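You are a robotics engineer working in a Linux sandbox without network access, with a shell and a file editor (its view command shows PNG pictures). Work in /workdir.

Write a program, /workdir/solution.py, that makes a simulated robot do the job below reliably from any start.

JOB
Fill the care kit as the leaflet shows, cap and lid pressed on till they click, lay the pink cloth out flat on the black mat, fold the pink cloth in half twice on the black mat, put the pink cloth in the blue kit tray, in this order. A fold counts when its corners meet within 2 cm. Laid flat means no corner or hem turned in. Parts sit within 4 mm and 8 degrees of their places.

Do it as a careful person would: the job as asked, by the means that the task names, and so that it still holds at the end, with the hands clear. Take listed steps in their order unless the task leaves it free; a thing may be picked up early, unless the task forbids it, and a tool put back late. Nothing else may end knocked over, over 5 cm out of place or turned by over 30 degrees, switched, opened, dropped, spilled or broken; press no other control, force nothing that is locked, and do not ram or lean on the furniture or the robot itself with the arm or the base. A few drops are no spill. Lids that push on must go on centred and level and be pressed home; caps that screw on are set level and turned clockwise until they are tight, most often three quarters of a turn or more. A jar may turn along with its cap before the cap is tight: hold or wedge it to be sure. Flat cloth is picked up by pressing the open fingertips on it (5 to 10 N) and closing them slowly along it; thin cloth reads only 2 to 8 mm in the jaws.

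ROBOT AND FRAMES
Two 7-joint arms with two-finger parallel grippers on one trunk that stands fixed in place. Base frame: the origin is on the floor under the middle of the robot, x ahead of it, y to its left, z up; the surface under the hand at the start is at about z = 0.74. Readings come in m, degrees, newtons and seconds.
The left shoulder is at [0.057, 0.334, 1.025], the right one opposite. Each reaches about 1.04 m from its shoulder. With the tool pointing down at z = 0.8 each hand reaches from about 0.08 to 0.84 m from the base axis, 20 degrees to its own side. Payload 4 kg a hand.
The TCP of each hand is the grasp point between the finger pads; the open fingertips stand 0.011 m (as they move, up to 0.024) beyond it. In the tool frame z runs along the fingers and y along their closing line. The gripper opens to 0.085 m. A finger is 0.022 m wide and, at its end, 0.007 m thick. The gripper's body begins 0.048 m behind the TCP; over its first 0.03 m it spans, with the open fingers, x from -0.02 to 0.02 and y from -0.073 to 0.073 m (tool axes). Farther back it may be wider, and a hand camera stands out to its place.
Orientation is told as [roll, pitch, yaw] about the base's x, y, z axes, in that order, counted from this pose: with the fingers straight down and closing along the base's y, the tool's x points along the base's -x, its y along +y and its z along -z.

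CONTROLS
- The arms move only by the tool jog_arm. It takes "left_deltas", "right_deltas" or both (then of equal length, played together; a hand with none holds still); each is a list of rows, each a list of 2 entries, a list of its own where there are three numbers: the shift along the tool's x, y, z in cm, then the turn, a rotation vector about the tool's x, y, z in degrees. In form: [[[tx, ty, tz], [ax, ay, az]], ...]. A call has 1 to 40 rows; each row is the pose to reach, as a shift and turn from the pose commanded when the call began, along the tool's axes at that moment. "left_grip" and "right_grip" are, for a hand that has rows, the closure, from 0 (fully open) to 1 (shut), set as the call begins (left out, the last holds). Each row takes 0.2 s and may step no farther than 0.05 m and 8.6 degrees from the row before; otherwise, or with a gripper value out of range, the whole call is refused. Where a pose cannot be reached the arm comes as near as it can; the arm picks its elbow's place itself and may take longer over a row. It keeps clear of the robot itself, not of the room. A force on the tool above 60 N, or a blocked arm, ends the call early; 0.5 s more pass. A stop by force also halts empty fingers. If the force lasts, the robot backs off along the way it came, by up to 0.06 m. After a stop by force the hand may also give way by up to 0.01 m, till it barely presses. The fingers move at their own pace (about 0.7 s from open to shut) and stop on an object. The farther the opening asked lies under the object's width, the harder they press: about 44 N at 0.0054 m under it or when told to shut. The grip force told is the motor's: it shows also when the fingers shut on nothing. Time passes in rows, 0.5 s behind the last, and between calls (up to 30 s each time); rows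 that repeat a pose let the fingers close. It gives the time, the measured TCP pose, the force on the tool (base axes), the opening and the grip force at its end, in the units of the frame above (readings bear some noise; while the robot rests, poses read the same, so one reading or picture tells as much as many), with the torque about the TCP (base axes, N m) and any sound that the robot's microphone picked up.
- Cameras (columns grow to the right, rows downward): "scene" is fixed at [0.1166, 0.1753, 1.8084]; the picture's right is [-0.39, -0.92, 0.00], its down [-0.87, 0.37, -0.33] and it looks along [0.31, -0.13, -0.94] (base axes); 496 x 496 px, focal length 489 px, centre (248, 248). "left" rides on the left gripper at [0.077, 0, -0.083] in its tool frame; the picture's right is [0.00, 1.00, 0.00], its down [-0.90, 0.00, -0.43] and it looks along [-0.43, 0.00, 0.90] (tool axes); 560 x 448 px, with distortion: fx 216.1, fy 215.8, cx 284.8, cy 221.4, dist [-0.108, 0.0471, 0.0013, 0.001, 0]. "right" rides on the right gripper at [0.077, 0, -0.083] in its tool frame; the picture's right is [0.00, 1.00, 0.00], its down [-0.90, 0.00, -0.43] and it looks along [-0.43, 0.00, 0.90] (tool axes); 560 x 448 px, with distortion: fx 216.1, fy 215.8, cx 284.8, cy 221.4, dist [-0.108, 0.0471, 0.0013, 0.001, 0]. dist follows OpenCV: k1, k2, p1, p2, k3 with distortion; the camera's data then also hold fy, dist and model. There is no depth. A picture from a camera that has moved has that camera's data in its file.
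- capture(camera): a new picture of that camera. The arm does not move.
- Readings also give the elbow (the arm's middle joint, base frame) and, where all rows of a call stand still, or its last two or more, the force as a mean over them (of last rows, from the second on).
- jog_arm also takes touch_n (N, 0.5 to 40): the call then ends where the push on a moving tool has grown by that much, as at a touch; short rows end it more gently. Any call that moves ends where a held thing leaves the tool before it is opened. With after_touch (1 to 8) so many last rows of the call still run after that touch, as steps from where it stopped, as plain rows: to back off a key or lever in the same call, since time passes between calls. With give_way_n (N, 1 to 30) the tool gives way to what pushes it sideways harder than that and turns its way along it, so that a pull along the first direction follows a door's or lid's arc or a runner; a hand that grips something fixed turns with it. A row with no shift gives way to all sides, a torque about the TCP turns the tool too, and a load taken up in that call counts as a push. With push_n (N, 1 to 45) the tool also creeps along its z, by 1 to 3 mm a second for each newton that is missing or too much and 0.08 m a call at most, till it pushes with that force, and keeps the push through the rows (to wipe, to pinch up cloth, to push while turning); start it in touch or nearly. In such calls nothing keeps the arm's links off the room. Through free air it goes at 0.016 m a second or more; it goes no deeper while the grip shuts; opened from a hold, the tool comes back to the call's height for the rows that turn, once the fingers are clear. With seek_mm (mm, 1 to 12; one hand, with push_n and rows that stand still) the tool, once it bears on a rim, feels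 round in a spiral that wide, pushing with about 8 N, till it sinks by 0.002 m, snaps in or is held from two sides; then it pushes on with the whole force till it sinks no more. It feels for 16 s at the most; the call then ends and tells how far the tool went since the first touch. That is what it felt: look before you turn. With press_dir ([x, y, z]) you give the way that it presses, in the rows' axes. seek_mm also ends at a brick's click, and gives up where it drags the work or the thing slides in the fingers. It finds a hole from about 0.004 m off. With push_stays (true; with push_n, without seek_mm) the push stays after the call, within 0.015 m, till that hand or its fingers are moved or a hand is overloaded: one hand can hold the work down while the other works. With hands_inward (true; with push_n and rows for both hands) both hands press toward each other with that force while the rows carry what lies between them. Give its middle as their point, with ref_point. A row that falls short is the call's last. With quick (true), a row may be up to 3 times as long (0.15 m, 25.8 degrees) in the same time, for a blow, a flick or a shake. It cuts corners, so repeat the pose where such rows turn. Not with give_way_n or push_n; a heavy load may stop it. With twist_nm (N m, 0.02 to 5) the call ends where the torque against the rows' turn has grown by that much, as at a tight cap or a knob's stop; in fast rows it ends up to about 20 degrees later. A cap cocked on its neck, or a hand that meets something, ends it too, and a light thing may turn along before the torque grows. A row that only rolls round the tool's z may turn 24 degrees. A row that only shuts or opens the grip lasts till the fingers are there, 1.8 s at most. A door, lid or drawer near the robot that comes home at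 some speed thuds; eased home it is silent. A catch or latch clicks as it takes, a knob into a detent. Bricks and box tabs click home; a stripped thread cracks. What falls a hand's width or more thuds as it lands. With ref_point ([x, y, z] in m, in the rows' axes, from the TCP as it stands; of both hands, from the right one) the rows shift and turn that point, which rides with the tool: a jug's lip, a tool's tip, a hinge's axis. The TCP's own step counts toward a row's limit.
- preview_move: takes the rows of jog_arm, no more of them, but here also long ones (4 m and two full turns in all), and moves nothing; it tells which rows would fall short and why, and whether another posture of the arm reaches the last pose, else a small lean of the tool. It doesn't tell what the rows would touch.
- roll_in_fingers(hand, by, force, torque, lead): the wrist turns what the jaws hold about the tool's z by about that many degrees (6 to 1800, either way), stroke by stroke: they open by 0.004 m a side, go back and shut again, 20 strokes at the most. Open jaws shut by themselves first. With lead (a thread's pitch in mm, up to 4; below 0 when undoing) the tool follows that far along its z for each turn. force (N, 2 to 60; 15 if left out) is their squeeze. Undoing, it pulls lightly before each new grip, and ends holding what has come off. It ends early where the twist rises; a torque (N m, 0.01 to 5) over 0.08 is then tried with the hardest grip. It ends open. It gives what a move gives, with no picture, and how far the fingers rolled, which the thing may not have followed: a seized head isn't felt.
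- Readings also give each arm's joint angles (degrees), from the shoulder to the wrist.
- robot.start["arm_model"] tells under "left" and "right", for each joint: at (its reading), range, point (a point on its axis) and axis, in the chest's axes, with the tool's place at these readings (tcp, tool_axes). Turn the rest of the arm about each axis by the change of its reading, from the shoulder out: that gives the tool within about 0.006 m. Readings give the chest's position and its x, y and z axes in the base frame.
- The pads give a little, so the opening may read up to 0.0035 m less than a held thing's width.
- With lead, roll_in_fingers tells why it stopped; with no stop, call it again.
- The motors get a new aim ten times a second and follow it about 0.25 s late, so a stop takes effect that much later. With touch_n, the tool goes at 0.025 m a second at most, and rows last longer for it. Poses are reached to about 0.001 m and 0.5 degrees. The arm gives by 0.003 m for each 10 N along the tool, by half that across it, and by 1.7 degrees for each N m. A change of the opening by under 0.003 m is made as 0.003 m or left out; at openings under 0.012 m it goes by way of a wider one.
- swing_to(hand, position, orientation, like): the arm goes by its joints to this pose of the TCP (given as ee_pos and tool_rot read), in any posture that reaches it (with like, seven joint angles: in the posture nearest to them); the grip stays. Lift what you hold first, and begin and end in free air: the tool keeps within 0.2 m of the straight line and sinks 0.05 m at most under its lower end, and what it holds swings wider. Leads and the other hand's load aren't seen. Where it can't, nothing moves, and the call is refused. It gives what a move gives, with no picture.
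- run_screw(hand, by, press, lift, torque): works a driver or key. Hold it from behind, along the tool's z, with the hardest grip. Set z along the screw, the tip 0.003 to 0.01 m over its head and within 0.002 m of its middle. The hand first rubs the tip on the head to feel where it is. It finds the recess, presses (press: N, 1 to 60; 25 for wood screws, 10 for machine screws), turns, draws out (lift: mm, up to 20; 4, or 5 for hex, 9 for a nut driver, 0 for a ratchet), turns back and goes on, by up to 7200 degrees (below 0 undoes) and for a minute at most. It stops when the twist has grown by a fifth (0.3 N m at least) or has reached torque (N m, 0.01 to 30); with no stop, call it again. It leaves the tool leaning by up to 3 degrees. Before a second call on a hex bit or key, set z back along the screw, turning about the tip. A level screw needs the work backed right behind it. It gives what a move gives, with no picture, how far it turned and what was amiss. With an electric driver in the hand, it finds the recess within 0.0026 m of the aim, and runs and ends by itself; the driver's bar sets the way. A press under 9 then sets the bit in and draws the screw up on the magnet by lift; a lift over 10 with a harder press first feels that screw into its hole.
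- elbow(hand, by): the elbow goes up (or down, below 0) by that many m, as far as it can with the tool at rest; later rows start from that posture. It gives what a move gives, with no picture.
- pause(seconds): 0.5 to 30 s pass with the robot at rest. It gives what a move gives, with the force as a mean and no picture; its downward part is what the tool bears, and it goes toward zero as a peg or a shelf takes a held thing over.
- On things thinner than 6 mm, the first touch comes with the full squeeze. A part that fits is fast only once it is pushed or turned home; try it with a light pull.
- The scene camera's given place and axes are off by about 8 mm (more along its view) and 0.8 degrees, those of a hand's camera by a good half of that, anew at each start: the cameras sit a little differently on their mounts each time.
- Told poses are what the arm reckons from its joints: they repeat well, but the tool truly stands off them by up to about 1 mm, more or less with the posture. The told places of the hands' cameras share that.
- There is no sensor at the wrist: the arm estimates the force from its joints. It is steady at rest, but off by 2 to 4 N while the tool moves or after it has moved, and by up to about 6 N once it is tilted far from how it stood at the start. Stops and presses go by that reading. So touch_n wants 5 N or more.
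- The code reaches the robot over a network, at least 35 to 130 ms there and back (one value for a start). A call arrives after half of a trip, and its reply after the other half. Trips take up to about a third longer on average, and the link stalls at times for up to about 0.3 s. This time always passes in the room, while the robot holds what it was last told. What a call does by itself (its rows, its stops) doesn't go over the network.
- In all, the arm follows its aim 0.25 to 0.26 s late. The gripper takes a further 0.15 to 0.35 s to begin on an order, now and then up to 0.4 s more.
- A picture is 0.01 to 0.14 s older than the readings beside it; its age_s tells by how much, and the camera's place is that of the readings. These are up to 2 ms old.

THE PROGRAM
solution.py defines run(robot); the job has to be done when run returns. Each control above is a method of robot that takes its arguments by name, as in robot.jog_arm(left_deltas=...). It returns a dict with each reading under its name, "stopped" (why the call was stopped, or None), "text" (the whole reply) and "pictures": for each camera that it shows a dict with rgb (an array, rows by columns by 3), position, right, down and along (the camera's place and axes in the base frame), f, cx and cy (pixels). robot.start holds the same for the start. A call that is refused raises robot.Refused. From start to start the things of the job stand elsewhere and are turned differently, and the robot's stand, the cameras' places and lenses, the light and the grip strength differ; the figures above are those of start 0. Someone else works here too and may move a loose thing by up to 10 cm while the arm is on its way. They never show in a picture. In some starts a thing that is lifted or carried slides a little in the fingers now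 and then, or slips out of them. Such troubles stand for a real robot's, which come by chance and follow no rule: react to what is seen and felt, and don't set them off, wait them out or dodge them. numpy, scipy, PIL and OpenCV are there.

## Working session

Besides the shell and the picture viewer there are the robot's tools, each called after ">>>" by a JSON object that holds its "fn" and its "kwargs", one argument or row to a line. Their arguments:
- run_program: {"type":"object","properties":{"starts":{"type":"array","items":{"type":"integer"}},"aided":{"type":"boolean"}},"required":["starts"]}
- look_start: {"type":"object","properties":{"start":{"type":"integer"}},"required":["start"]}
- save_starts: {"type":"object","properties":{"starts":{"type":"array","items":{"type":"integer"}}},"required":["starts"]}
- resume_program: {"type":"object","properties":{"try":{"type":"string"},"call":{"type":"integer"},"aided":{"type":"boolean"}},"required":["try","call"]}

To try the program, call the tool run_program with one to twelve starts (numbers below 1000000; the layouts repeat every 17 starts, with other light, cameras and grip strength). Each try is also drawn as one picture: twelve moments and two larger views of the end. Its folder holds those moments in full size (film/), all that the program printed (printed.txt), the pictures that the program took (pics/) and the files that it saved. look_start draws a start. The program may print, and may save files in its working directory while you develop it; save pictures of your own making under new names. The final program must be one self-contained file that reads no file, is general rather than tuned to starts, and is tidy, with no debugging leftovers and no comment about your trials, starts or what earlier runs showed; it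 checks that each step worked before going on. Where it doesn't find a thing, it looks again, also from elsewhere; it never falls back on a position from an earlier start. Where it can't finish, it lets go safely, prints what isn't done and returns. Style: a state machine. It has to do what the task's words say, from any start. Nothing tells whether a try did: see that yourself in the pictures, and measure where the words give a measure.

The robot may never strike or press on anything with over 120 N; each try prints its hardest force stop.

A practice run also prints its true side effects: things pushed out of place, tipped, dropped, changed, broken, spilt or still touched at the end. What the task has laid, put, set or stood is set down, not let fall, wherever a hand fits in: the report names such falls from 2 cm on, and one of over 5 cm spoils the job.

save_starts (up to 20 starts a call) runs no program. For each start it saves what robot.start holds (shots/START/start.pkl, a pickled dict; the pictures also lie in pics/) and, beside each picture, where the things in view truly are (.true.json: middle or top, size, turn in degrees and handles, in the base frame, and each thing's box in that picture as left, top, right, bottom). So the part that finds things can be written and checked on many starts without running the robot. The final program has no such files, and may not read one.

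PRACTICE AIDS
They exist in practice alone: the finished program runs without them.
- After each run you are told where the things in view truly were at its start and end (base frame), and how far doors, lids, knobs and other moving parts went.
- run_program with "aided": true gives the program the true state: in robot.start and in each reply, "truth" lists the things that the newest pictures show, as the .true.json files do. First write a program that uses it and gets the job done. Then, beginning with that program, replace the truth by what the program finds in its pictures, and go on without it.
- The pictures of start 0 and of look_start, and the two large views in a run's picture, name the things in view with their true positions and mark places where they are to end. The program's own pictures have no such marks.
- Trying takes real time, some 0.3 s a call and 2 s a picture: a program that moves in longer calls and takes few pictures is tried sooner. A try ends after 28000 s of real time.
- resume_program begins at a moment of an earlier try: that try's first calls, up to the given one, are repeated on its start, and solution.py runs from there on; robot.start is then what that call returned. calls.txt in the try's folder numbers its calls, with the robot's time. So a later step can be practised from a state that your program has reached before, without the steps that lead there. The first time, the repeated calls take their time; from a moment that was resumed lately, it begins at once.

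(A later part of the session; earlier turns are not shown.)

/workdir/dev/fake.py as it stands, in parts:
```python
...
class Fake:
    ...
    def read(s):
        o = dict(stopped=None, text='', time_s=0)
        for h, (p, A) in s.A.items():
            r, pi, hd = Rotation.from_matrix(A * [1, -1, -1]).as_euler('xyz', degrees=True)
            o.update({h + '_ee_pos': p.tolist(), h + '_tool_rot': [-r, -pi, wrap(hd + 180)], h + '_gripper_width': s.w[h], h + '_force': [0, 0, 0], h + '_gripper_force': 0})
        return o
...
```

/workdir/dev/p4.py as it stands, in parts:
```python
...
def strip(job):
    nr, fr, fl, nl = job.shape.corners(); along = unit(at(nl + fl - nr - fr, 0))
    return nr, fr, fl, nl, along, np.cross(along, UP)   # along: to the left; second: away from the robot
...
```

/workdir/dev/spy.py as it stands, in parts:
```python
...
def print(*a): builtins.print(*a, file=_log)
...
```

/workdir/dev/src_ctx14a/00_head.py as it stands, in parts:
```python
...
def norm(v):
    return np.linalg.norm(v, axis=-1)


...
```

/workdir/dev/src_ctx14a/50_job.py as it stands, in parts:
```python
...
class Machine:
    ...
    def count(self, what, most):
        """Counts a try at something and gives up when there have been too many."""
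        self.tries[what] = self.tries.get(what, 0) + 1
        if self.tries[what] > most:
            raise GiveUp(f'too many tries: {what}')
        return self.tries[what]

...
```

>>> {"fn": "resume_program", "kwargs": {
  "try": "084_start57",
  "call": 113,
  "aided": true
}}

```text
start 57: the program ran to its end; ended at 252 s after 12 calls; force stops 0; side effects: none; picture: runs/085_start57/film.png
truly, at the start (base frame, m): blue mist bottle middle [0.586, -0.287, 0.784], turned 28.0 degrees; red dust blower middle [0.652, -0.44, 0.784], turned -96.0 degrees; silver polish tin middle [0.735, -0.428, 0.755], turned 74.0 degrees; brown dropper bottle middle [0.643, -0.256, 0.774], turned -45.0 degrees; green swab tube middle [0.421, -0.387, 0.773], turned 37.0 degrees; yellow port brush middle [0.515, -0.356, 0.77], turned 163.0 degrees; orange pump cap middle [0.465, -0.431, 0.754], turned -83.0 degrees; purple tin lid middle [0.457, -0.255, 0.745], turned 7.0 degrees; pink cloth middle [0.96, 0.333, 0.761], its own corners [[1.028, 0.234, 0.753], [0.98, 0.332, 0.74], [0.984, 0.478, 0.742], [0.868, 0.281, 0.741]], 32% lying open; black mat top [0.582, 0.23, 0.74], turned -90.0 degrees; kit case top [0.622, -0.11, 0.744], turned -90.0 degrees; blue kit tray middle [0.575, -0.11, 0.752], turned -90.0 degrees; pocketed middle frame middle [0.597, -0.525, 0.756], turned -90.0 degrees; wide parts rest middle [0.597, -0.575, 0.746], turned -90.0 degrees
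truly, at the end (base frame, m): blue mist bottle middle [0.586, -0.287, 0.784], turned 28.0 degrees; red dust blower middle [0.652, -0.44, 0.784], turned -96.0 degrees; silver polish tin middle [0.735, -0.428, 0.755], turned 74.0 degrees; brown dropper bottle middle [0.643, -0.256, 0.774], turned -45.0 degrees; green swab tube middle [0.421, -0.387, 0.773], turned 37.0 degrees; yellow port brush middle [0.515, -0.356, 0.77], turned 163.0 degrees; orange pump cap middle [0.465, -0.431, 0.754], turned -83.0 degrees; purple tin lid middle [0.457, -0.255, 0.745], turned 7.0 degrees; pink cloth middle [0.609, 0.163, 0.746], its own corners [[0.535, 0.229, 0.741], [0.535, 0.231, 0.742], [0.54, 0.231, 0.743], [0.542, 0.223, 0.741]], 26% lying open; black mat top [0.582, 0.23, 0.74], turned -90.0 degrees; kit case top [0.622, -0.11, 0.744], turned -90.0 degrees; pocketed middle frame middle [0.597, -0.525, 0.756], turned -90.0 degrees; wide parts rest middle [0.597, -0.575, 0.746], turned -90.0 degrees; copper backed screen middle [0.597, -0.625, 0.754], turned -90.0 degrees; blue kit tray middle [0.575, -0.11, 0.752], turned -90.0 degrees
s57 {'beta': 20} hang all20 [0,0][12,2][3,4] J2.4/4.0 24 laid all11 [0,2][7,-6][5,2]
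```

>>> {"fn": "resume_program", "kwargs": {
  "try": "084_start57",
  "call": 113,
  "aided": true
}}

```text
start 57: the program ran to its end; ended at 254 s after 12 calls; force stops 0; side effects: none; picture: runs/086_start57/film.png
truly, at the start (base frame, m): blue mist bottle middle [0.586, -0.287, 0.784], turned 28.0 degrees; red dust blower middle [0.652, -0.44, 0.784], turned -96.0 degrees; silver polish tin middle [0.735, -0.428, 0.755], turned 74.0 degrees; brown dropper bottle middle [0.643, -0.256, 0.774], turned -45.0 degrees; green swab tube middle [0.421, -0.387, 0.773], turned 37.0 degrees; yellow port brush middle [0.515, -0.356, 0.77], turned 163.0 degrees; orange pump cap middle [0.465, -0.431, 0.754], turned -83.0 degrees; purple tin lid middle [0.457, -0.255, 0.745], turned 7.0 degrees; pink cloth middle [0.96, 0.333, 0.761], its own corners [[1.028, 0.234, 0.753], [0.98, 0.332, 0.74], [0.984, 0.478, 0.742], [0.868, 0.281, 0.741]], 32% lying open; black mat top [0.582, 0.23, 0.74], turned -90.0 degrees; kit case top [0.622, -0.11, 0.744], turned -90.0 degrees; blue kit tray middle [0.575, -0.11, 0.752], turned -90.0 degrees; pocketed middle frame middle [0.597, -0.525, 0.756], turned -90.0 degrees; wide parts rest middle [0.597, -0.575, 0.746], turned -90.0 degrees
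truly, at the end (base frame, m): blue mist bottle middle [0.586, -0.287, 0.784], turned 28.0 degrees; red dust blower middle [0.652, -0.44, 0.784], turned -96.0 degrees; silver polish tin middle [0.735, -0.428, 0.755], turned 74.0 degrees; brown dropper bottle middle [0.643, -0.256, 0.774], turned -45.0 degrees; green swab tube middle [0.421, -0.387, 0.773], turned 37.0 degrees; yellow port brush middle [0.515, -0.356, 0.77], turned 163.0 degrees; orange pump cap middle [0.465, -0.431, 0.754], turned -83.0 degrees; purple tin lid middle [0.457, -0.255, 0.745], turned 7.0 degrees; pink cloth middle [0.601, 0.162, 0.749], its own corners [[0.533, 0.231, 0.741], [0.534, 0.235, 0.741], [0.537, 0.238, 0.741], [0.545, 0.221, 0.741]], 25% lying open; black mat top [0.582, 0.23, 0.74], turned -90.0 degrees; kit case top [0.622, -0.11, 0.744], turned -90.0 degrees; pocketed middle frame middle [0.597, -0.525, 0.756], turned -90.0 degrees; wide parts rest middle [0.597, -0.575, 0.746], turned -90.0 degrees; copper backed screen middle [0.597, -0.625, 0.754], turned -90.0 degrees; blue kit tray middle [0.575, -0.11, 0.752], turned -90.0 degrees
s57 {'beta': 38} hang all24 [1,-1][12,2][5,2] J3.3/3.5 24 laid all19 [1,4][12,-10][4,7]
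```

>>> {"fn": "resume_program", "kwargs": {
  "try": "084_start57",
  "call": 113,
  "aided": true
}}

```text
start 57: the program ran to its end; ended at 252 s after 12 calls; force stops 0; side effects: none; picture: runs/087_start57/film.png
truly, at the start (base frame, m): blue mist bottle middle [0.586, -0.287, 0.784], turned 28.0 degrees; red dust blower middle [0.652, -0.44, 0.784], turned -96.0 degrees; silver polish tin middle [0.735, -0.428, 0.755], turned 74.0 degrees; brown dropper bottle middle [0.643, -0.256, 0.774], turned -45.0 degrees; green swab tube middle [0.421, -0.387, 0.773], turned 37.0 degrees; yellow port brush middle [0.515, -0.356, 0.77], turned 163.0 degrees; orange pump cap middle [0.465, -0.431, 0.754], turned -83.0 degrees; purple tin lid middle [0.457, -0.255, 0.745], turned 7.0 degrees; pink cloth middle [0.96, 0.333, 0.761], its own corners [[1.028, 0.234, 0.753], [0.98, 0.332, 0.74], [0.984, 0.478, 0.742], [0.868, 0.281, 0.741]], 32% lying open; black mat top [0.582, 0.23, 0.74], turned -90.0 degrees; kit case top [0.622, -0.11, 0.744], turned -90.0 degrees; blue kit tray middle [0.575, -0.11, 0.752], turned -90.0 degrees; pocketed middle frame middle [0.597, -0.525, 0.756], turned -90.0 degrees; wide parts rest middle [0.597, -0.575, 0.746], turned -90.0 degrees
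truly, at the end (base frame, m): blue mist bottle middle [0.586, -0.287, 0.784], turned 28.0 degrees; red dust blower middle [0.652, -0.44, 0.784], turned -96.0 degrees; silver polish tin middle [0.735, -0.428, 0.755], turned 74.0 degrees; brown dropper bottle middle [0.643, -0.256, 0.774], turned -45.0 degrees; green swab tube middle [0.421, -0.387, 0.773], turned 37.0 degrees; yellow port brush middle [0.515, -0.356, 0.77], turned 163.0 degrees; orange pump cap middle [0.465, -0.431, 0.754], turned -83.0 degrees; purple tin lid middle [0.457, -0.255, 0.745], turned 7.0 degrees; pink cloth middle [0.602, 0.162, 0.745], its own corners [[0.531, 0.228, 0.741], [0.529, 0.233, 0.741], [0.534, 0.234, 0.742], [0.531, 0.22, 0.741]], 26% lying open; black mat top [0.582, 0.23, 0.74], turned -90.0 degrees; kit case top [0.622, -0.11, 0.744], turned -90.0 degrees; pocketed middle frame middle [0.597, -0.525, 0.756], turned -90.0 degrees; wide parts rest middle [0.597, -0.575, 0.746], turned -90.0 degrees; copper backed screen middle [0.597, -0.625, 0.754], turned -90.0 degrees; blue kit tray middle [0.575, -0.11, 0.752], turned -90.0 degrees
s57 {'side': 0.05} hang all28 [0,0][11,2][4,2] J3.3/3.5 25 laid all14 [-2,5][0,-8][3,6]
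```

>>> {"fn": "resume_program", "kwargs": {
  "try": "084_start63",
  "call": 130,
  "aided": true
}}

```text
start 63: the program ran to its end; ended at 304 s after 12 calls; force stops 0; side effects: none; picture: runs/088_start63/film.png
truly, at the start (base frame, m): blue mist bottle middle [0.566, -0.272, 0.784], turned -126.0 degrees; red dust blower middle [0.46, -0.328, 0.784], turned 35.0 degrees; silver polish tin middle [0.444, -0.408, 0.755], turned 92.0 degrees; brown dropper bottle middle [0.299, -0.151, 0.774], turned -7.0 degrees; green swab tube middle [0.317, -0.41, 0.773], turned -74.0 degrees; yellow port brush middle [0.734, -0.315, 0.77], turned -111.0 degrees; orange pump cap middle [0.662, -0.205, 0.754], turned -152.0 degrees; purple tin lid middle [0.599, -0.349, 0.745], turned -19.0 degrees; pink cloth middle [0.851, 0.3, 0.76], its own corners [[0.894, 0.207, 0.777], [0.865, 0.294, 0.741], [0.86, 0.417, 0.741], [0.784, 0.211, 0.741]], 31% lying open; black mat top [0.482, 0.23, 0.74], turned -90.0 degrees; kit case top [0.522, -0.11, 0.744], turned -90.0 degrees; blue kit tray middle [0.475, -0.11, 0.752], turned -90.0 degrees; pocketed middle frame middle [0.497, -0.525, 0.756], turned -90.0 degrees; wide parts rest middle [0.497, -0.575, 0.746], turned -90.0 degrees; care kit leaflet middle [0.809, -0.058, 0.873], turned -93.0 degrees; copper backed screen middle [0.497, -0.625, 0.754], turned -90.0 degrees
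truly, at the end (base frame, m): blue mist bottle middle [0.566, -0.272, 0.784], turned -126.0 degrees; red dust blower middle [0.46, -0.328, 0.784], turned 35.0 degrees; silver polish tin middle [0.444, -0.408, 0.755], turned 92.0 degrees; brown dropper bottle middle [0.299, -0.151, 0.774], turned -7.0 degrees; green swab tube middle [0.317, -0.41, 0.773], turned -74.0 degrees; yellow port brush middle [0.734, -0.315, 0.77], turned -111.0 degrees; orange pump cap middle [0.662, -0.205, 0.754], turned -152.0 degrees; purple tin lid middle [0.599, -0.349, 0.745], turned -19.0 degrees; pink cloth middle [0.517, 0.163, 0.745], its own corners [[0.444, 0.231, 0.741], [0.445, 0.233, 0.741], [0.456, 0.237, 0.743], [0.458, 0.227, 0.74]], 25% lying open; black mat top [0.482, 0.23, 0.74], turned -90.0 degrees; kit case top [0.522, -0.11, 0.744], turned -90.0 degrees; pocketed middle frame middle [0.497, -0.525, 0.756], turned -90.0 degrees; wide parts rest middle [0.497, -0.575, 0.746], turned -90.0 degrees; copper backed screen middle [0.497, -0.625, 0.754], turned -90.0 degrees; blue kit tray middle [0.475, -0.11, 0.752], turned -90.0 degrees; black loudspeaker middle [0.455, -0.711, 0.756], turned -90.0 degrees
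s63 {'beta': 20} hang all17 [1,4][13,0][7,3] J2.0/3.6 25 laid all15 [1,2][14,-4][12,6]
```

>>> {"fn": "resume_program", "kwargs": {
  "try": "084_start63",
  "call": 130,
  "aided": true
}}

```text
start 63: the program ran to its end; ended at 303 s after 12 calls; force stops 0; side effects: none; picture: runs/089_start63/film.png
truly, at the start (base frame, m): blue mist bottle middle [0.566, -0.272, 0.784], turned -126.0 degrees; red dust blower middle [0.46, -0.328, 0.784], turned 35.0 degrees; silver polish tin middle [0.444, -0.408, 0.755], turned 92.0 degrees; brown dropper bottle middle [0.299, -0.151, 0.774], turned -7.0 degrees; green swab tube middle [0.317, -0.41, 0.773], turned -74.0 degrees; yellow port brush middle [0.734, -0.315, 0.77], turned -111.0 degrees; orange pump cap middle [0.662, -0.205, 0.754], turned -152.0 degrees; purple tin lid middle [0.599, -0.349, 0.745], turned -19.0 degrees; pink cloth middle [0.851, 0.3, 0.76], its own corners [[0.894, 0.207, 0.777], [0.865, 0.294, 0.741], [0.86, 0.417, 0.741], [0.784, 0.211, 0.741]], 31% lying open; black mat top [0.482, 0.23, 0.74], turned -90.0 degrees; kit case top [0.522, -0.11, 0.744], turned -90.0 degrees; blue kit tray middle [0.475, -0.11, 0.752], turned -90.0 degrees; pocketed middle frame middle [0.497, -0.525, 0.756], turned -90.0 degrees; wide parts rest middle [0.497, -0.575, 0.746], turned -90.0 degrees; care kit leaflet middle [0.809, -0.058, 0.873], turned -93.0 degrees; copper backed screen middle [0.497, -0.625, 0.754], turned -90.0 degrees
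truly, at the end (base frame, m): blue mist bottle middle [0.566, -0.272, 0.784], turned -126.0 degrees; red dust blower middle [0.46, -0.328, 0.784], turned 35.0 degrees; silver polish tin middle [0.444, -0.408, 0.755], turned 92.0 degrees; brown dropper bottle middle [0.299, -0.151, 0.774], turned -7.0 degrees; green swab tube middle [0.317, -0.41, 0.773], turned -74.0 degrees; yellow port brush middle [0.734, -0.315, 0.77], turned -111.0 degrees; orange pump cap middle [0.662, -0.205, 0.754], turned -152.0 degrees; purple tin lid middle [0.599, -0.349, 0.745], turned -19.0 degrees; pink cloth middle [0.513, 0.16, 0.746], its own corners [[0.44, 0.229, 0.741], [0.443, 0.23, 0.742], [0.455, 0.238, 0.742], [0.452, 0.222, 0.741]], 25% lying open; black mat top [0.482, 0.23, 0.74], turned -90.0 degrees; kit case top [0.522, -0.11, 0.744], turned -90.0 degrees; pocketed middle frame middle [0.497, -0.525, 0.756], turned -90.0 degrees; wide parts rest middle [0.497, -0.575, 0.746], turned -90.0 degrees; copper backed screen middle [0.497, -0.625, 0.754], turned -90.0 degrees; blue kit tray middle [0.475, -0.11, 0.752], turned -90.0 degrees; black loudspeaker middle [0.455, -0.711, 0.756], turned -90.0 degrees
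s63 {'beta': 38} hang all15 [1,4][13,1][6,3] J2.0/3.6 24 laid all18 [3,1][12,-7][15,9]
```

>>> {"fn": "resume_program", "kwargs": {
  "try": "084_start63",
  "call": 130,
  "aided": true
}}

```text
start 63: the program ran to its end; ended at 302 s after 12 calls; force stops 0; side effects: none; picture: runs/090_start63/film.png
truly, at the start (base frame, m): blue mist bottle middle [0.566, -0.272, 0.784], turned -126.0 degrees; red dust blower middle [0.46, -0.328, 0.784], turned 35.0 degrees; silver polish tin middle [0.444, -0.408, 0.755], turned 92.0 degrees; brown dropper bottle middle [0.299, -0.151, 0.774], turned -7.0 degrees; green swab tube middle [0.317, -0.41, 0.773], turned -74.0 degrees; yellow port brush middle [0.734, -0.315, 0.77], turned -111.0 degrees; orange pump cap middle [0.662, -0.205, 0.754], turned -152.0 degrees; purple tin lid middle [0.599, -0.349, 0.745], turned -19.0 degrees; pink cloth middle [0.851, 0.3, 0.76], its own corners [[0.894, 0.207, 0.777], [0.865, 0.294, 0.741], [0.86, 0.417, 0.741], [0.784, 0.211, 0.741]], 31% lying open; black mat top [0.482, 0.23, 0.74], turned -90.0 degrees; kit case top [0.522, -0.11, 0.744], turned -90.0 degrees; blue kit tray middle [0.475, -0.11, 0.752], turned -90.0 degrees; pocketed middle frame middle [0.497, -0.525, 0.756], turned -90.0 degrees; wide parts rest middle [0.497, -0.575, 0.746], turned -90.0 degrees; care kit leaflet middle [0.809, -0.058, 0.873], turned -93.0 degrees; copper backed screen middle [0.497, -0.625, 0.754], turned -90.0 degrees
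truly, at the end (base frame, m): blue mist bottle middle [0.566, -0.272, 0.784], turned -126.0 degrees; red dust blower middle [0.46, -0.328, 0.784], turned 35.0 degrees; silver polish tin middle [0.444, -0.408, 0.755], turned 92.0 degrees; brown dropper bottle middle [0.299, -0.151, 0.774], turned -7.0 degrees; green swab tube middle [0.317, -0.41, 0.773], turned -74.0 degrees; yellow port brush middle [0.734, -0.315, 0.77], turned -111.0 degrees; orange pump cap middle [0.662, -0.205, 0.754], turned -152.0 degrees; purple tin lid middle [0.599, -0.349, 0.745], turned -19.0 degrees; pink cloth middle [0.512, 0.16, 0.745], its own corners [[0.44, 0.228, 0.741], [0.443, 0.231, 0.741], [0.449, 0.236, 0.741], [0.439, 0.216, 0.741]], 25% lying open; black mat top [0.482, 0.23, 0.74], turned -90.0 degrees; kit case top [0.522, -0.11, 0.744], turned -90.0 degrees; pocketed middle frame middle [0.497, -0.525, 0.756], turned -90.0 degrees; wide parts rest middle [0.497, -0.575, 0.746], turned -90.0 degrees; copper backed screen middle [0.497, -0.625, 0.754], turned -90.0 degrees; blue kit tray middle [0.475, -0.11, 0.752], turned -90.0 degrees; black loudspeaker middle [0.455, -0.711, 0.756], turned -90.0 degrees
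s63 {'side': 0.05} hang all18 [1,5][14,1][6,4] J2.0/3.2 24 laid all22 [3,3][-1,-12][9,8]
```

```bash
cd /workdir && cat dev/rows.py | head -30; for s in 56 60 65; do echo == $s; grep -E "is_flat|^    open|slide|STATE (smooth|iron|centre|lift|draw)" runs/084_start$s/log.txt | cut -c1-150 | paste -sd' ' | sed 's/STATE/\nSTATE/g' | cut -c1-330; done
```

```text
"""rows.py RUN cols size [starts] [first]: one row of top views for each start"""
import sys,glob,re,cv2,numpy as np
no,cols,size=sys.argv[1],int(sys.argv[2]),int(sys.argv[3]); first=int(sys.argv[5]) if len(sys.argv)>5 else 0
ds=sorted(glob.glob(f'/workdir/runs/{no}*'),key=lambda d:int(re.findall(r'\d+',d)[-1]))
if len(sys.argv)>4 and sys.argv[4]!='all': ds=[d for d in ds if re.findall(r'\d+',d)[-1] in sys.argv[4].split(',')]
L=[]
for d in ds:
    fs=sorted(glob.glob(d+'/dbg_*.png'),key=lambda f:int(re.findall(r'\d+',f)[-1]))[first:][:cols]
    row=[cv2.resize(cv2.imread(f),(size,size),interpolation=cv2.INTER_AREA) for f in fs]
    while len(row)<cols: row.append(np.zeros((size,size,3),np.uint8))
    row=np.hstack(row); cv2.putText(row,'s'+re.findall(r'\d+',d)[-1],(4,14),0,.5,(0,255,255),1,cv2.LINE_AA); L.append(row)
cv2.imwrite('/workdir/v/m.png',np.vstack(L))
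== 56
    open 0.29     is_flat (False, 162, np.float64(7.0)) 
STATE draw_out t=65.3 wall=119     slide [([271, 48, 3], [-18.0, 18.0, 0.0]), ([188, 11, 1], [-18.0, 6.0, 0.0]), ([106, -27, 0], [-18.0, 0.0, 0.0]), ([24, -65, 0], [-18.0, 0.0, 0.0]     open 0.76     is_flat (False, 112, np.float64(-21.5)) 
STATE smooth t=86.0 wall=189     slide [([195, 19, 1], [-2.0, 6.0, 0.0]), ([229, 92, 2], [-2.0, 9.0, 0.0]), ([262, 164, 3], [-2.0, 15.0, 0.0]), ([296, 237, 9], [-2.0, 27.0, 36.0])     open 0.89     is_flat (False, 79, np.float64(4.5)) 
STATE smooth t=105.7 wall=245     slide [([40, -58, 0], [-27.0, 0.0, 0.0]), ([-39, -73, 0], [-27.0, 0.0, 0.0]), ([-117, -88, 0], [-27.0, 0.0, 0.0]), ([-196, -102, 0], [-27.0, 0.0,      open 0.9     is_flat (False, 66, np.float64(-16.5)) 
STATE smooth t=121.5 wall=290     slide [([142, 86, 0], [1.0, 0.0, 0.0]), ([169, 164, 0], [1.0, 0.0, 0.0]), ([197, 242, 6], [1.0, 9.0, 36.0])]     open 0.96     is_flat (False, 40, np.float64(3.5)) 
STATE smooth t=136.2 wall=334     slide [([-65, -50, 0], [-33.0, 0.0, 0.0]), ([-128, -104, 0], [-33.0, 0.0, 0.0]), ([-191, -157, 0], [-33.0, 0.0, 0.0])]     open 0.98     is_flat (False, 26, np.float64(1.5)) 
STATE smooth t=150.0 wall=371     slide [([80, 128, 0], [-88.0, 0.0, 0.0]), ([115, 177, 0], [-88.0, 0.0, 0.0]), ([149, 226, 1], [-88.0, -6.0, 0.0])]     open 0.97     is_flat (False, 23, np.float64(4.5)) 
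STATE smooth t=165.5 wall=412     slide [([-104, -75, 0], [-36.0, 0.0, 0.0]), ([-155, -119, 0], [-36.0, 0.0, 0.0]), ([-206, -163, 0], [-36.0, 0.0, 0.0])]     open 0.99     is_flat (np.False_, 12, np.float64(2.5)) 
STATE smooth t=197.3 wall=481     slide [([60, 127, 0], [1.0, 0.0, 0.0]), ([102, 159, 0], [1.0, 0.0, 0.0]), ([144, 191, 1], [1.0, 0.0, 9.0])]     open 0.98     is_flat (np.False_, 10, np.float64(-0.5)) 
STATE smooth t=210.8 wall=515     slide [([-138, -85, 0], [-35.0, 0.0, 0.0]), ([-181, -127, 0], [-35.0, 0.0, 0.0])]     open 0.97     is_flat (np.False_, 10, np.float64(0.0)) 
STATE iron t=222.7 wall=547     slide [([-164, 150, 0], [1.0, 0.0, 0.0]), ([-200, 168, 0], [1.0, 0.0, 0.0])]     is_flat (np.True_, 8, np.float64(1.5)) 
STATE centre t=253.7 wall=607     slide [([80, -99, 0], [-24.0, 0.0, 0.0]), ([128, -156, 2], [-24.0, 9.0, 0.0])]
== 60
    open 0.34     is_flat (False, 205, np.float64(17.0)) 
STATE draw_out t=73.2 wall=114     slide [([293, 49, 4], [-11.0, 21.0, 0.0]), ([198, 23, 1], [-11.0, 3.0, 0.0]), ([104, -3, 0], [-11.0, 0.0, 0.0]), ([9, -29, 0], [-11.0, 0.0, 0.0]),     open 0.61     is_flat (False, 126, np.float64(-13.0)) 
STATE smooth t=94.1 wall=199     slide [([62, -134, 0], [-24.0, 0.0, 0.0]), ([84, -206, 0], [-24.0, 0.0, 0.0])]     open 0.69     is_flat (False, 113, np.float64(-23.5)) 
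STATE smooth t=106.8 wall=237     slide [([-140, -112, 0], [-33.0, 0.0, 0.0]), ([-150, -171, 0], [-33.0, 0.0, 0.0])]     open 0.73     is_flat (False, 113, np.float64(-28.0)) 
STATE smooth t=118.7 wall=273     slide [([154, -67, 5], [-6.0, 30.0, 0.0]), ([204, -5, 4], [-6.0, 9.0, -18.0]), ([254, 57, 3], [-6.0, 15.0, 0.0]), ([304, 120, 4], [-6.0, 21.0, 0.0     open 0.77     is_flat (False, 101, np.float64(-22.5)) 
STATE smooth t=135.7 wall=312     slide [([-68, 79, 0], [8.0, 0.0, 0.0]), ([-74, 162, 0], [8.0, 0.0, 0.0]), ([-80, 244, 0], [8.0, 0.0, 0.0])]     open 0.84     is_flat (False, 55, np.float64(-22.0)) 
STATE smooth t=150.0 wall=354     slide [([-160, 0, 0], [-17.0, 0.0, 0.0]), ([-204, -6, 0], [-17.0, 0.0, 0.0])]     open 0.92     is_flat (False, 52, np.float64(-32.5)) 
STATE smooth t=161.6 wall=384     slide [([148, 92, 0], [2.0, 0.0, 0.0]), ([205, 161, 1], [2.0, 6.0, 0.0])]     open 1.0     is_flat (np.False_, 19, np.float64(-19.5)) 
STATE smooth t=175.1 wall=414     slide [([106, -96, 0], [-63.0, 0.0, 0.0]), ([135, -130, 3], [-63.0, 9.0, 9.0])]     open 0.98     is_flat (False, 22, np.float64(-18.0)) 
STATE smooth t=187.8 wall=442     slide [([211, 136, 1], [4.0, 6.0, 0.0]), ([252, 179, 3], [4.0, 15.0, 0.0])]     open 1.0     is_flat (np.False_, 15, np.float64(-13.0)) 
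STATE iron t=203.8 wall=476     slide [([-67, -21, 0], [-18.0, 0.0, 0.0]), ([-119, -51, 0], [-18.0, 0.0, 0.0])]     open 1.0     is_flat (np.True_, 17, np.float64(-13.5)) 
STATE centre t=215.8 wall=507     slide [([-62, 214, 0], [16.0, 0.0, 0.0]), ([-119, 233, 0], [16.0, 0.0, 0.0])]     open 0.98     is_flat (False, 21, np.float64(-6.5)) 
STATE smooth t=228.2 wall=532     slide [([126, -72, 3], [-15.0, 18.0, 0.0]), ([183, -92, 8], [-15.0, 45.0, 0.0])]
== 65
    open 0.34     is_flat (False, 159, np.float64(32.5)) 
STATE draw_out t=65.8 wall=117     slide [([230, 114, 2], [-13.0, 9.0, 0.0]), ([148, 79, 0], [-13.0, 0.0, 0.0]), ([66, 44, 0], [-13.0, 0.0, 0.0]), ([-16, 9, 0], [-13.0, 0.0, 0.0]),      open 0.74     is_flat (False, 93, np.float64(-13.5)) 
STATE smooth t=85.7 wall=194     slide [([124, 51, 0], [-0.0, 0.0, 0.0]), ([163, 115, 0], [-0.0, 0.0, 0.0]), ([202, 179, 1], [-0.0, 6.0, 0.0]), ([241, 243, 7], [-0.0, 18.0, 36.0])     open 0.98     is_flat (False, 42, np.float64(-1.0)) 
STATE smooth t=105.0 wall=252     slide [([226, -31, 2], [-13.0, 12.0, 0.0]), ([278, -32, 4], [-13.0, 21.0, 0.0]), ([331, -32, 5], [-13.0, 30.0, 0.0])]     is_flat (False, 46, np.float64(13.0)) 
STATE smooth t=138.6 wall=328     slide [([0, 176, 0], [6.0, 0.0, 0.0]), ([-19, 232, 0], [6.0, 0.0, 0.0])]     open 0.96     is_flat (False, 48, np.float64(6.5)) 
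STATE smooth t=155.2 wall=368     slide [([287, -16, 4], [-13.0, 21.0, 0.0]), ([329, -59, 7], [-13.0, 36.0, -9.0])]     is_flat (False, 48, np.float64(4.5)) 
STATE centre t=189.6 wall=440     slide [([56, -19, 0], [-24.0, 0.0, 0.0]), ([-6, -52, 0], [-24.0, 0.0, 0.0]), ([-67, -86, 0], [-24.0, 0.0, 0.0]), ([-128, -119, 0], [-24.0, 0.0, 0.     open 0.97     is_flat (np.False_, 48, np.float64(0.0)) 
STATE smooth t=205.4 wall=484     slide [([147, 102, 0], [-1.0, 0.0, 0.0]), ([191, 143, 1], [-1.0, 3.0, 0.0]), ([234, 184, 2], [-1.0, 9.0, 0.0])]     open 0.99     is_flat (np.False_, 42, np.float64(-1.5)) 
STATE smooth t=222.2 wall=525     slide [([232, 182, 1], [-85.0, 0.0, 9.0]), ([300, 242, 6], [-85.0, -18.0, 27.0])]     open 0.99     is_flat (np.False_, 42, np.float64(-1.5)) 
STATE smooth t=240.5 wall=564     slide [([15, 27, 0], [-13.0, 0.0, 0.0]), ([-44, 38, 0], [-13.0, 0.0, 0.0])]
```

```bash
cd /workdir && cat > /tmp/m3.py <<'EOF'
import sys,glob,re,cv2,numpy as np
no=sys.argv[1]; L=[]
for s in sys.argv[2].split(','):
    fs=sorted(glob.glob(f'/workdir/runs/{no}_start{s}/dbg_*.png'),key=lambda f:int(re.findall(r'\d+',f)[-1]))
    row=[cv2.resize(cv2.imread(f),(300,300),interpolation=cv2.INTER_AREA) for f in fs][:int(sys.argv[3]) if len(sys.argv)>3 else 12]
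    while len(row)%6: row.append(np.zeros((300,300,3),np.uint8))
    cv2.putText(row[0],'s'+s,(4,14),0,.5,(0,255,255),1,cv2.LINE_AA)
    L+= [np.hstack(row[i:i+6]) for i in range(0,len(row),6)]
cv2.imwrite('/workdir/v/m.png',np.vstack(L))
EOF
python3 /tmp/m3.py 084 56,60,65
```

```text
(no output)
```

View /workdir/v/m.png

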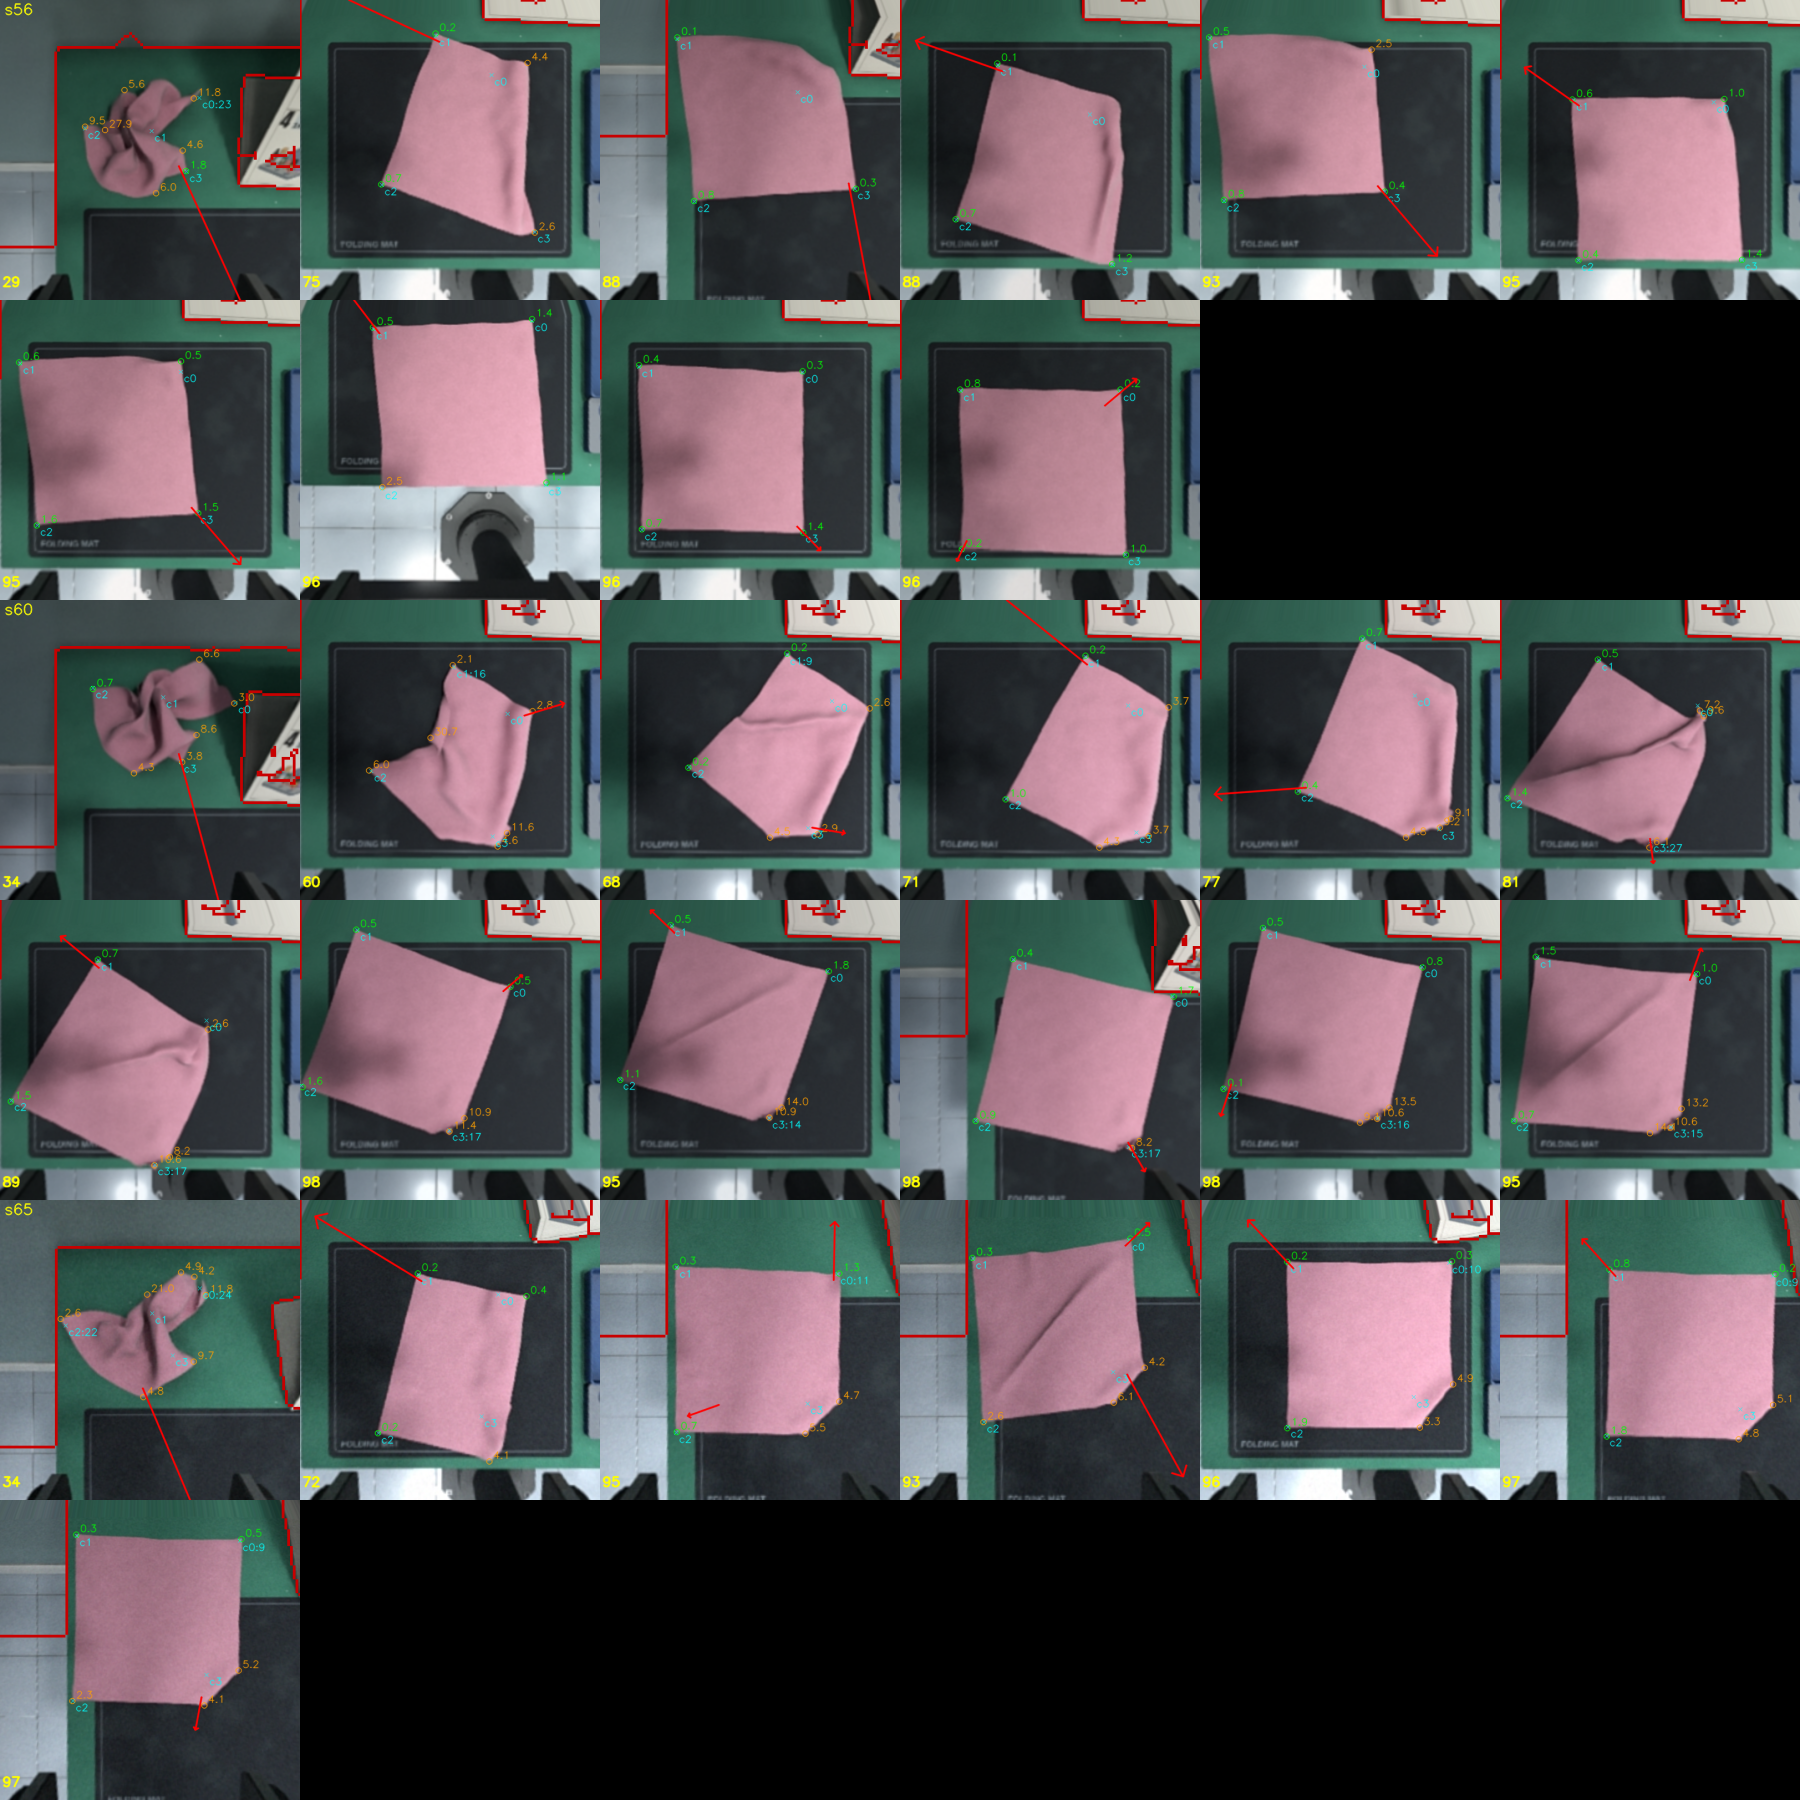

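```bash
cd /workdir && cat > /tmp/fl.py <<'EOF'
import glob,re,numpy as np
rows=[]
for d in sorted(glob.glob('/workdir/runs/07[5-9]_*')+glob.glob('/workdir/runs/08[0-4]_*')):
    try: L=open(d+'/log.txt').read()
    except: continue
    if 'STATE draw_out' not in L: continue
    s=int(d.split('start')[-1]); pre=L.split('STATE fold_once')[0]
    tips=eval([l for l in pre.split('\n') if l.strip().startswith('cloth_shape') and 'None' not in l][0].split('cloth_shape')[1].replace('np.float64',''))[1]
    st=np.array(eval([l for l in pre.split('\n') if l.strip().startswith('slide')][0].split('slide')[1])[0][0])
    cl=[np.array(eval(l.split('cloth',1)[1].rsplit(']',1)[0]+']')) for l in pre.split('\n') if l.startswith('      cloth')]
    k=np.argmin([np.linalg.norm(np.array(t[0])-st[:2]) for t in tips])
    c0=np.array(eval([l for l in pre.split('STATE draw_out')[1].split('\n') if l.startswith('      cloth')][0].split('cloth',1)[1].rsplit(']',1)[0]+']'))
    dc=np.linalg.norm(c0[:,:2]-tips[k][0],axis=1)
    best=min(tips,key=lambda t:t[2]); db=np.linalg.norm(c0[:,:2]-best[0],axis=1)
    lack=[l.split(',')[1] for l in pre.split('\n') if 'is_flat' in l][-1]
    rows.append((s%17,d.split('/')[-1],f'flaw {tips[k][2]:4.1f} c{dc.argmin()} off {dc.min():3.0f} | best {best[2]:4.1f} c{db.argmin()} off {db.min():3.0f} | drags {pre.count("    slide"):2d} lack {lack} z {cl[-1][:,2].tolist()} {"" if "STATE fold_once" in L else "CAP"}'))
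for r in sorted(rows): print(*r)
EOF
python3 /tmp/fl.py
```

```text
0 075_start0 flaw  3.7 c3 off  42 | best  3.7 c3 off  42 | drags 12 lack  15 z [1, 5, 1, 14] 
0 079_start0 flaw  4.4 c3 off  42 | best  4.3 c2 off  94 | drags 11 lack  7 z [1, 5, 1, 17] 
0 082_start34 flaw  3.2 c3 off  47 | best  3.2 c3 off  47 | drags 10 lack  5 z [1, 6, 1, 15] 
0 083_start51 flaw  4.2 c3 off  49 | best  4.1 c2 off  99 | drags 10 lack  3 z [10, 6, 1, 16] 
1 075_start1 flaw  1.2 c3 off   1 | best  1.2 c3 off   1 | drags  9 lack  6 z [1, 8, 1, 1] 
1 079_start1 flaw  1.3 c3 off   1 | best  1.1 c2 off   1 | drags  6 lack  6 z [8, 9, 1, 1] 
1 080_start1 flaw  1.3 c3 off   1 | best  1.3 c3 off   1 | drags  4 lack  9 z [10, 9, 1, 1] 
1 081_start18 flaw  1.3 c3 off   2 | best  0.8 c2 off   1 | drags  7 lack  6 z [4, 8, 1, 1] 
1 082_start35 flaw  1.3 c3 off   2 | best  0.6 c2 off   2 | drags  7 lack  8 z [7, 9, 1, 1] 
1 083_start35 flaw  1.4 c3 off   3 | best  1.1 c2 off   2 | drags  6 lack  8 z [1, 8, 1, 1] 
1 084_start52 flaw  1.3 c3 off   1 | best  1.3 c3 off   1 | drags  4 lack  8 z [20, 9, 1, 1] 
2 075_start2 flaw  1.1 c3 off   1 | best  0.9 c2 off   1 | drags  6 lack  5 z [3, 5, 1, 1] 
2 079_start2 flaw  1.3 c3 off   1 | best  0.7 c2 off   1 | drags  8 lack  6 z [3, 5, 1, 1] 
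2 080_start2 flaw  1.1 c3 off   0 | best  0.7 c2 off   1 | drags  7 lack  9 z [1, 4, 1, 1] 
2 081_start19 flaw  1.2 c3 off   1 | best  0.7 c2 off   2 | drags 13 lack  5 z [1, 4, 1, 1] CAP
2 082_start36 flaw  1.2 c3 off   0 | best  0.7 c2 off   0 | drags  9 lack  4 z [2, 5, 1, 1] 
2 083_start36 flaw  1.1 c3 off   0 | best  0.9 c2 off   0 | drags  7 lack  7 z [1, 4, 1, 1] 
2 084_start53 flaw  1.2 c3 off   2 | best  0.8 c2 off   0 | drags  9 lack  5 z [1, 5, 1, 1] 
3 075_start3 flaw 14.2 c3 off  12 | best  1.7 c2 off   2 | drags 19 lack  52 z [3, 4, 2, 22] CAP
3 079_start3 flaw 17.8 c3 off   2 | best  1.9 c2 off   3 | drags 15 lack  6 z [1, 4, 1, 19] CAP
3 082_start37 flaw 11.7 c3 off  12 | best  1.9 c2 off   1 | drags 11 lack  9 z [5, 4, 1, 14] 
3 083_start37 flaw 14.2 c3 off  13 | best  1.1 c2 off   0 | drags  9 lack  9 z [1, 5, 1, 19] 
4 075_start4 flaw  2.1 c3 off   0 | best  2.1 c3 off   0 | drags  5 lack  7 z [1, 3, 1, 10] 
4 079_start4 flaw  2.4 c3 off   0 | best  2.4 c3 off   0 | drags 10 lack  10 z [2, 3, 1, 11] 
4 080_start4 flaw  2.6 c3 off   0 | best  2.6 c3 off   0 | drags  4 lack  8 z [1, 3, 1, 1] 
4 081_start21 flaw  2.4 c3 off   1 | best  2.4 c3 off   1 | drags  6 lack  6 z [1, 3, 1, 1] 
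4 082_start38 flaw  2.7 c3 off   2 | best  2.7 c3 off   2 | drags 14 lack  25 z [1, 3, 1, 13] CAP
5 075_start5 flaw  1.9 c3 off   1 | best  1.9 c3 off   1 | drags 10 lack  8 z [1, 5, 1, 1] 
5 082_start39 flaw  1.8 c3 off   2 | best  1.8 c3 off   2 | drags  8 lack  6 z [1, 5, 1, 1] 
5 083_start39 flaw  1.9 c3 off   2 | best  1.9 c3 off   2 | drags  5 lack  8 z [1, 3, 1, 1] 
5 084_start56 flaw  1.8 c3 off   1 | best  1.8 c3 off   1 | drags 11 lack  8 z [1, 6, 1, 1] CAP
6 075_start6 flaw  1.3 c3 off   3 | best  0.5 c2 off   3 | drags  5 lack  8 z [1, 6, 1, 1] 
6 080_start6 flaw  1.3 c3 off   1 | best  0.5 c2 off   3 | drags  5 lack  6 z [1, 5, 1, 1] 
6 081_start23 flaw  1.2 c3 off   0 | best  0.6 c2 off   1 | drags  6 lack  3 z [1, 5, 1, 1] 
6 082_start40 flaw  1.1 c3 off   1 | best  0.5 c2 off   1 | drags  6 lack  4 z [1, 6, 1, 1] 
6 083_start40 flaw  1.3 c3 off   1 | best  0.4 c2 off   2 | drags  4 lack  9 z [1, 5, 1, 1] 
6 084_start57 flaw  1.4 c3 off   1 | best  0.4 c2 off   2 | drags  4 lack  8 z [1, 5, 1, 1] 
7 079_start7 flaw  1.2 c3 off   3 | best  1.2 c3 off   3 | drags  4 lack  8 z [1, 5, 1, 1] 
7 080_start7 flaw  1.1 c3 off   1 | best  1.1 c3 off   1 | drags  7 lack  9 z [1, 5, 1, 1] 
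7 081_start24 flaw  1.4 c3 off   1 | best  1.4 c3 off   1 | drags  7 lack  11 z [1, 5, 1, 1] 
7 084_start58 flaw  1.3 c3 off   1 | best  1.3 c3 off   1 | drags  4 lack  8 z [1, 5, 1, 1] 
8 075_start8 flaw  4.4 c3 off  51 | best  4.1 c3 off  41 | drags  3 lack  9 z [5, 5, 1, 12] 
8 080_start8 flaw  4.9 c3 off  50 | best  3.6 c3 off  42 | drags  9 lack  9 z [1, 6, 1, 5] 
8 081_start25 flaw  4.3 c3 off  52 | best  4.1 c3 off  41 | drags  6 lack  3 z [1, 4, 1, 18] 
8 082_start42 flaw  4.1 c3 off  49 | best  3.9 c3 off  42 | drags  8 lack  12 z [2, 6, 1, 10] 
8 083_start42 flaw  4.8 c3 off  50 | best  4.4 c3 off  41 | drags  8 lack  11 z [2, 5, 1, 10] 
9 079_start9 flaw  4.3 c3 off   1 | best  1.2 c2 off   2 | drags  7 lack  4 z [1, 6, 1, 2] 
9 080_start9 flaw  4.2 c3 off   1 | best  1.0 c2 off   2 | drags 10 lack  63 z [1, 6, 1, 1] CAP
9 084_start60 flaw  3.8 c3 off   1 | best  0.7 c2 off   2 | drags 12 lack  21 z [1, 6, 1, 15] CAP
10 079_start10 flaw  1.8 c3 off   1 | best  1.8 c3 off   1 | drags  5 lack  3 z [1, 4, 1, 1] 
10 080_start10 flaw  1.9 c3 off   1 | best  1.9 c3 off   1 | drags  4 lack  4 z [1, 4, 1, 1] 
10 081_start27 flaw  1.9 c3 off   0 | best  1.9 c3 off   0 | drags  4 lack  7 z [1, 4, 1, 1] 
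10 082_start44 flaw  1.0 c3 off   1 | best  1.0 c3 off   1 | drags  6 lack  9 z [1, 5, 1, 1] 
10 083_start44 flaw  1.1 c3 off   0 | best  1.1 c3 off   0 | drags  7 lack  9 z [1, 4, 1, 1] 
10 084_start61 flaw  1.7 c3 off   1 | best  1.7 c3 off   1 | drags  4 lack  6 z [1, 5, 1, 1] 
11 075_start11 flaw  1.9 c3 off   1 | best  1.9 c3 off   1 | drags 11 lack  8 z [3, 6, 1, 1] 
11 081_start28 flaw  1.9 c3 off   2 | best  1.9 c3 off   2 | drags  8 lack  5 z [1, 6, 1, 1] 
11 082_start45 flaw  2.2 c3 off   0 | best  2.2 c3 off   0 | drags  9 lack  7 z [3, 5, 1, 1] 
11 083_start45 flaw  2.3 c3 off   1 | best  2.3 c3 off   1 | drags 12 lack  17 z [1, 6, 1, 1] CAP
12 075_start12 flaw  0.7 c3 off   1 | best  0.7 c3 off   1 | drags  5 lack  3 z [1, 8, 1, 1] 
12 080_start12 flaw  0.9 c3 off   1 | best  0.9 c3 off   1 | drags  9 lack  4 z [1, 7, 1, 1] 
12 081_start29 flaw  0.9 c3 off   1 | best  0.9 c3 off   1 | drags  7 lack  4 z [1, 7, 1, 1] 
12 084_start63 flaw  1.0 c3 off   1 | best  0.6 c2 off   0 | drags  5 lack  7 z [1, 10, 1, 1] 
13 079_start13 flaw  1.8 c3 off   0 | best  1.8 c3 off   0 | drags  6 lack  13 z [4, 6, 1, 1] 
13 080_start13 flaw  2.1 c3 off   0 | best  2.1 c3 off   0 | drags  5 lack  5 z [1, 6, 1, 1] 
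13 081_start30 flaw  1.7 c3 off   1 | best  1.7 c3 off   1 | drags 11 lack  5 z [1, 6, 1, 1] CAP
13 082_start47 flaw  2.3 c3 off   0 | best  2.3 c3 off   0 | drags  6 lack  3 z [1, 7, 1, 1] 
13 083_start47 flaw  2.6 c3 off   1 | best  2.6 c3 off   1 | drags  6 lack  6 z [1, 7, 1, 1] 
13 084_start64 flaw  2.2 c3 off   2 | best  2.2 c3 off   2 | drags  5 lack  9 z [1, 7, 1, 1] 
14 079_start14 flaw  3.8 c3 off  93 | best  2.7 c2 off  15 | drags 12 lack  45 z [8, 1, 21, 1] CAP
14 084_start65 flaw  4.8 c3 off  91 | best  2.6 c2 off  15 | drags  9 lack  42 z [9, 6, 1, 1] CAP
15 079_start15 flaw  1.5 c3 off   1 | best  1.5 c3 off   1 | drags  7 lack  4 z [7, 4, 1, 1] 
15 080_start15 flaw  1.2 c3 off   1 | best  1.2 c3 off   1 | drags  5 lack  8 z [1, 4, 1, 1] 
15 081_start32 flaw  1.2 c3 off   2 | best  1.2 c3 off   2 | drags  8 lack  174 z [7, 0, 9, 1] CAP
15 082_start49 flaw  1.4 c3 off   1 | best  1.4 c3 off   1 | drags  6 lack  8 z [1, 4, 1, 1] 
15 083_start49 flaw  1.3 c3 off   0 | best  1.3 c3 off   0 | drags  5 lack  8 z [1, 4, 1, 1] 
15 084_start66 flaw  1.4 c3 off   0 | best  1.4 c3 off   0 | drags 10 lack  5 z [1, 4, 1, 1] 
16 079_start16 flaw  3.6 c3 off   1 | best  1.9 c2 off   1 | drags  6 lack  10 z [1, 7, 1, 1] 
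16 080_start16 flaw  4.8 c3 off  67 | best  1.9 c2 off   2 | drags  5 lack  13 z [1, 7, 1, 3] 
16 081_start33 flaw  5.1 c3 off  65 | best  2.0 c2 off   1 | drags  4 lack  4 z [1, 6, 1, 5] 
16 083_start50 flaw  4.8 c3 off  66 | best  2.2 c2 off   1 | drags  4 lack  7 z [1, 7, 1, 3] 
16 084_start67 flaw  3.1 c3 off   1 | best  2.6 c2 off   1 | drags  9 lack  3 z [1, 7, 1, 5] 
```

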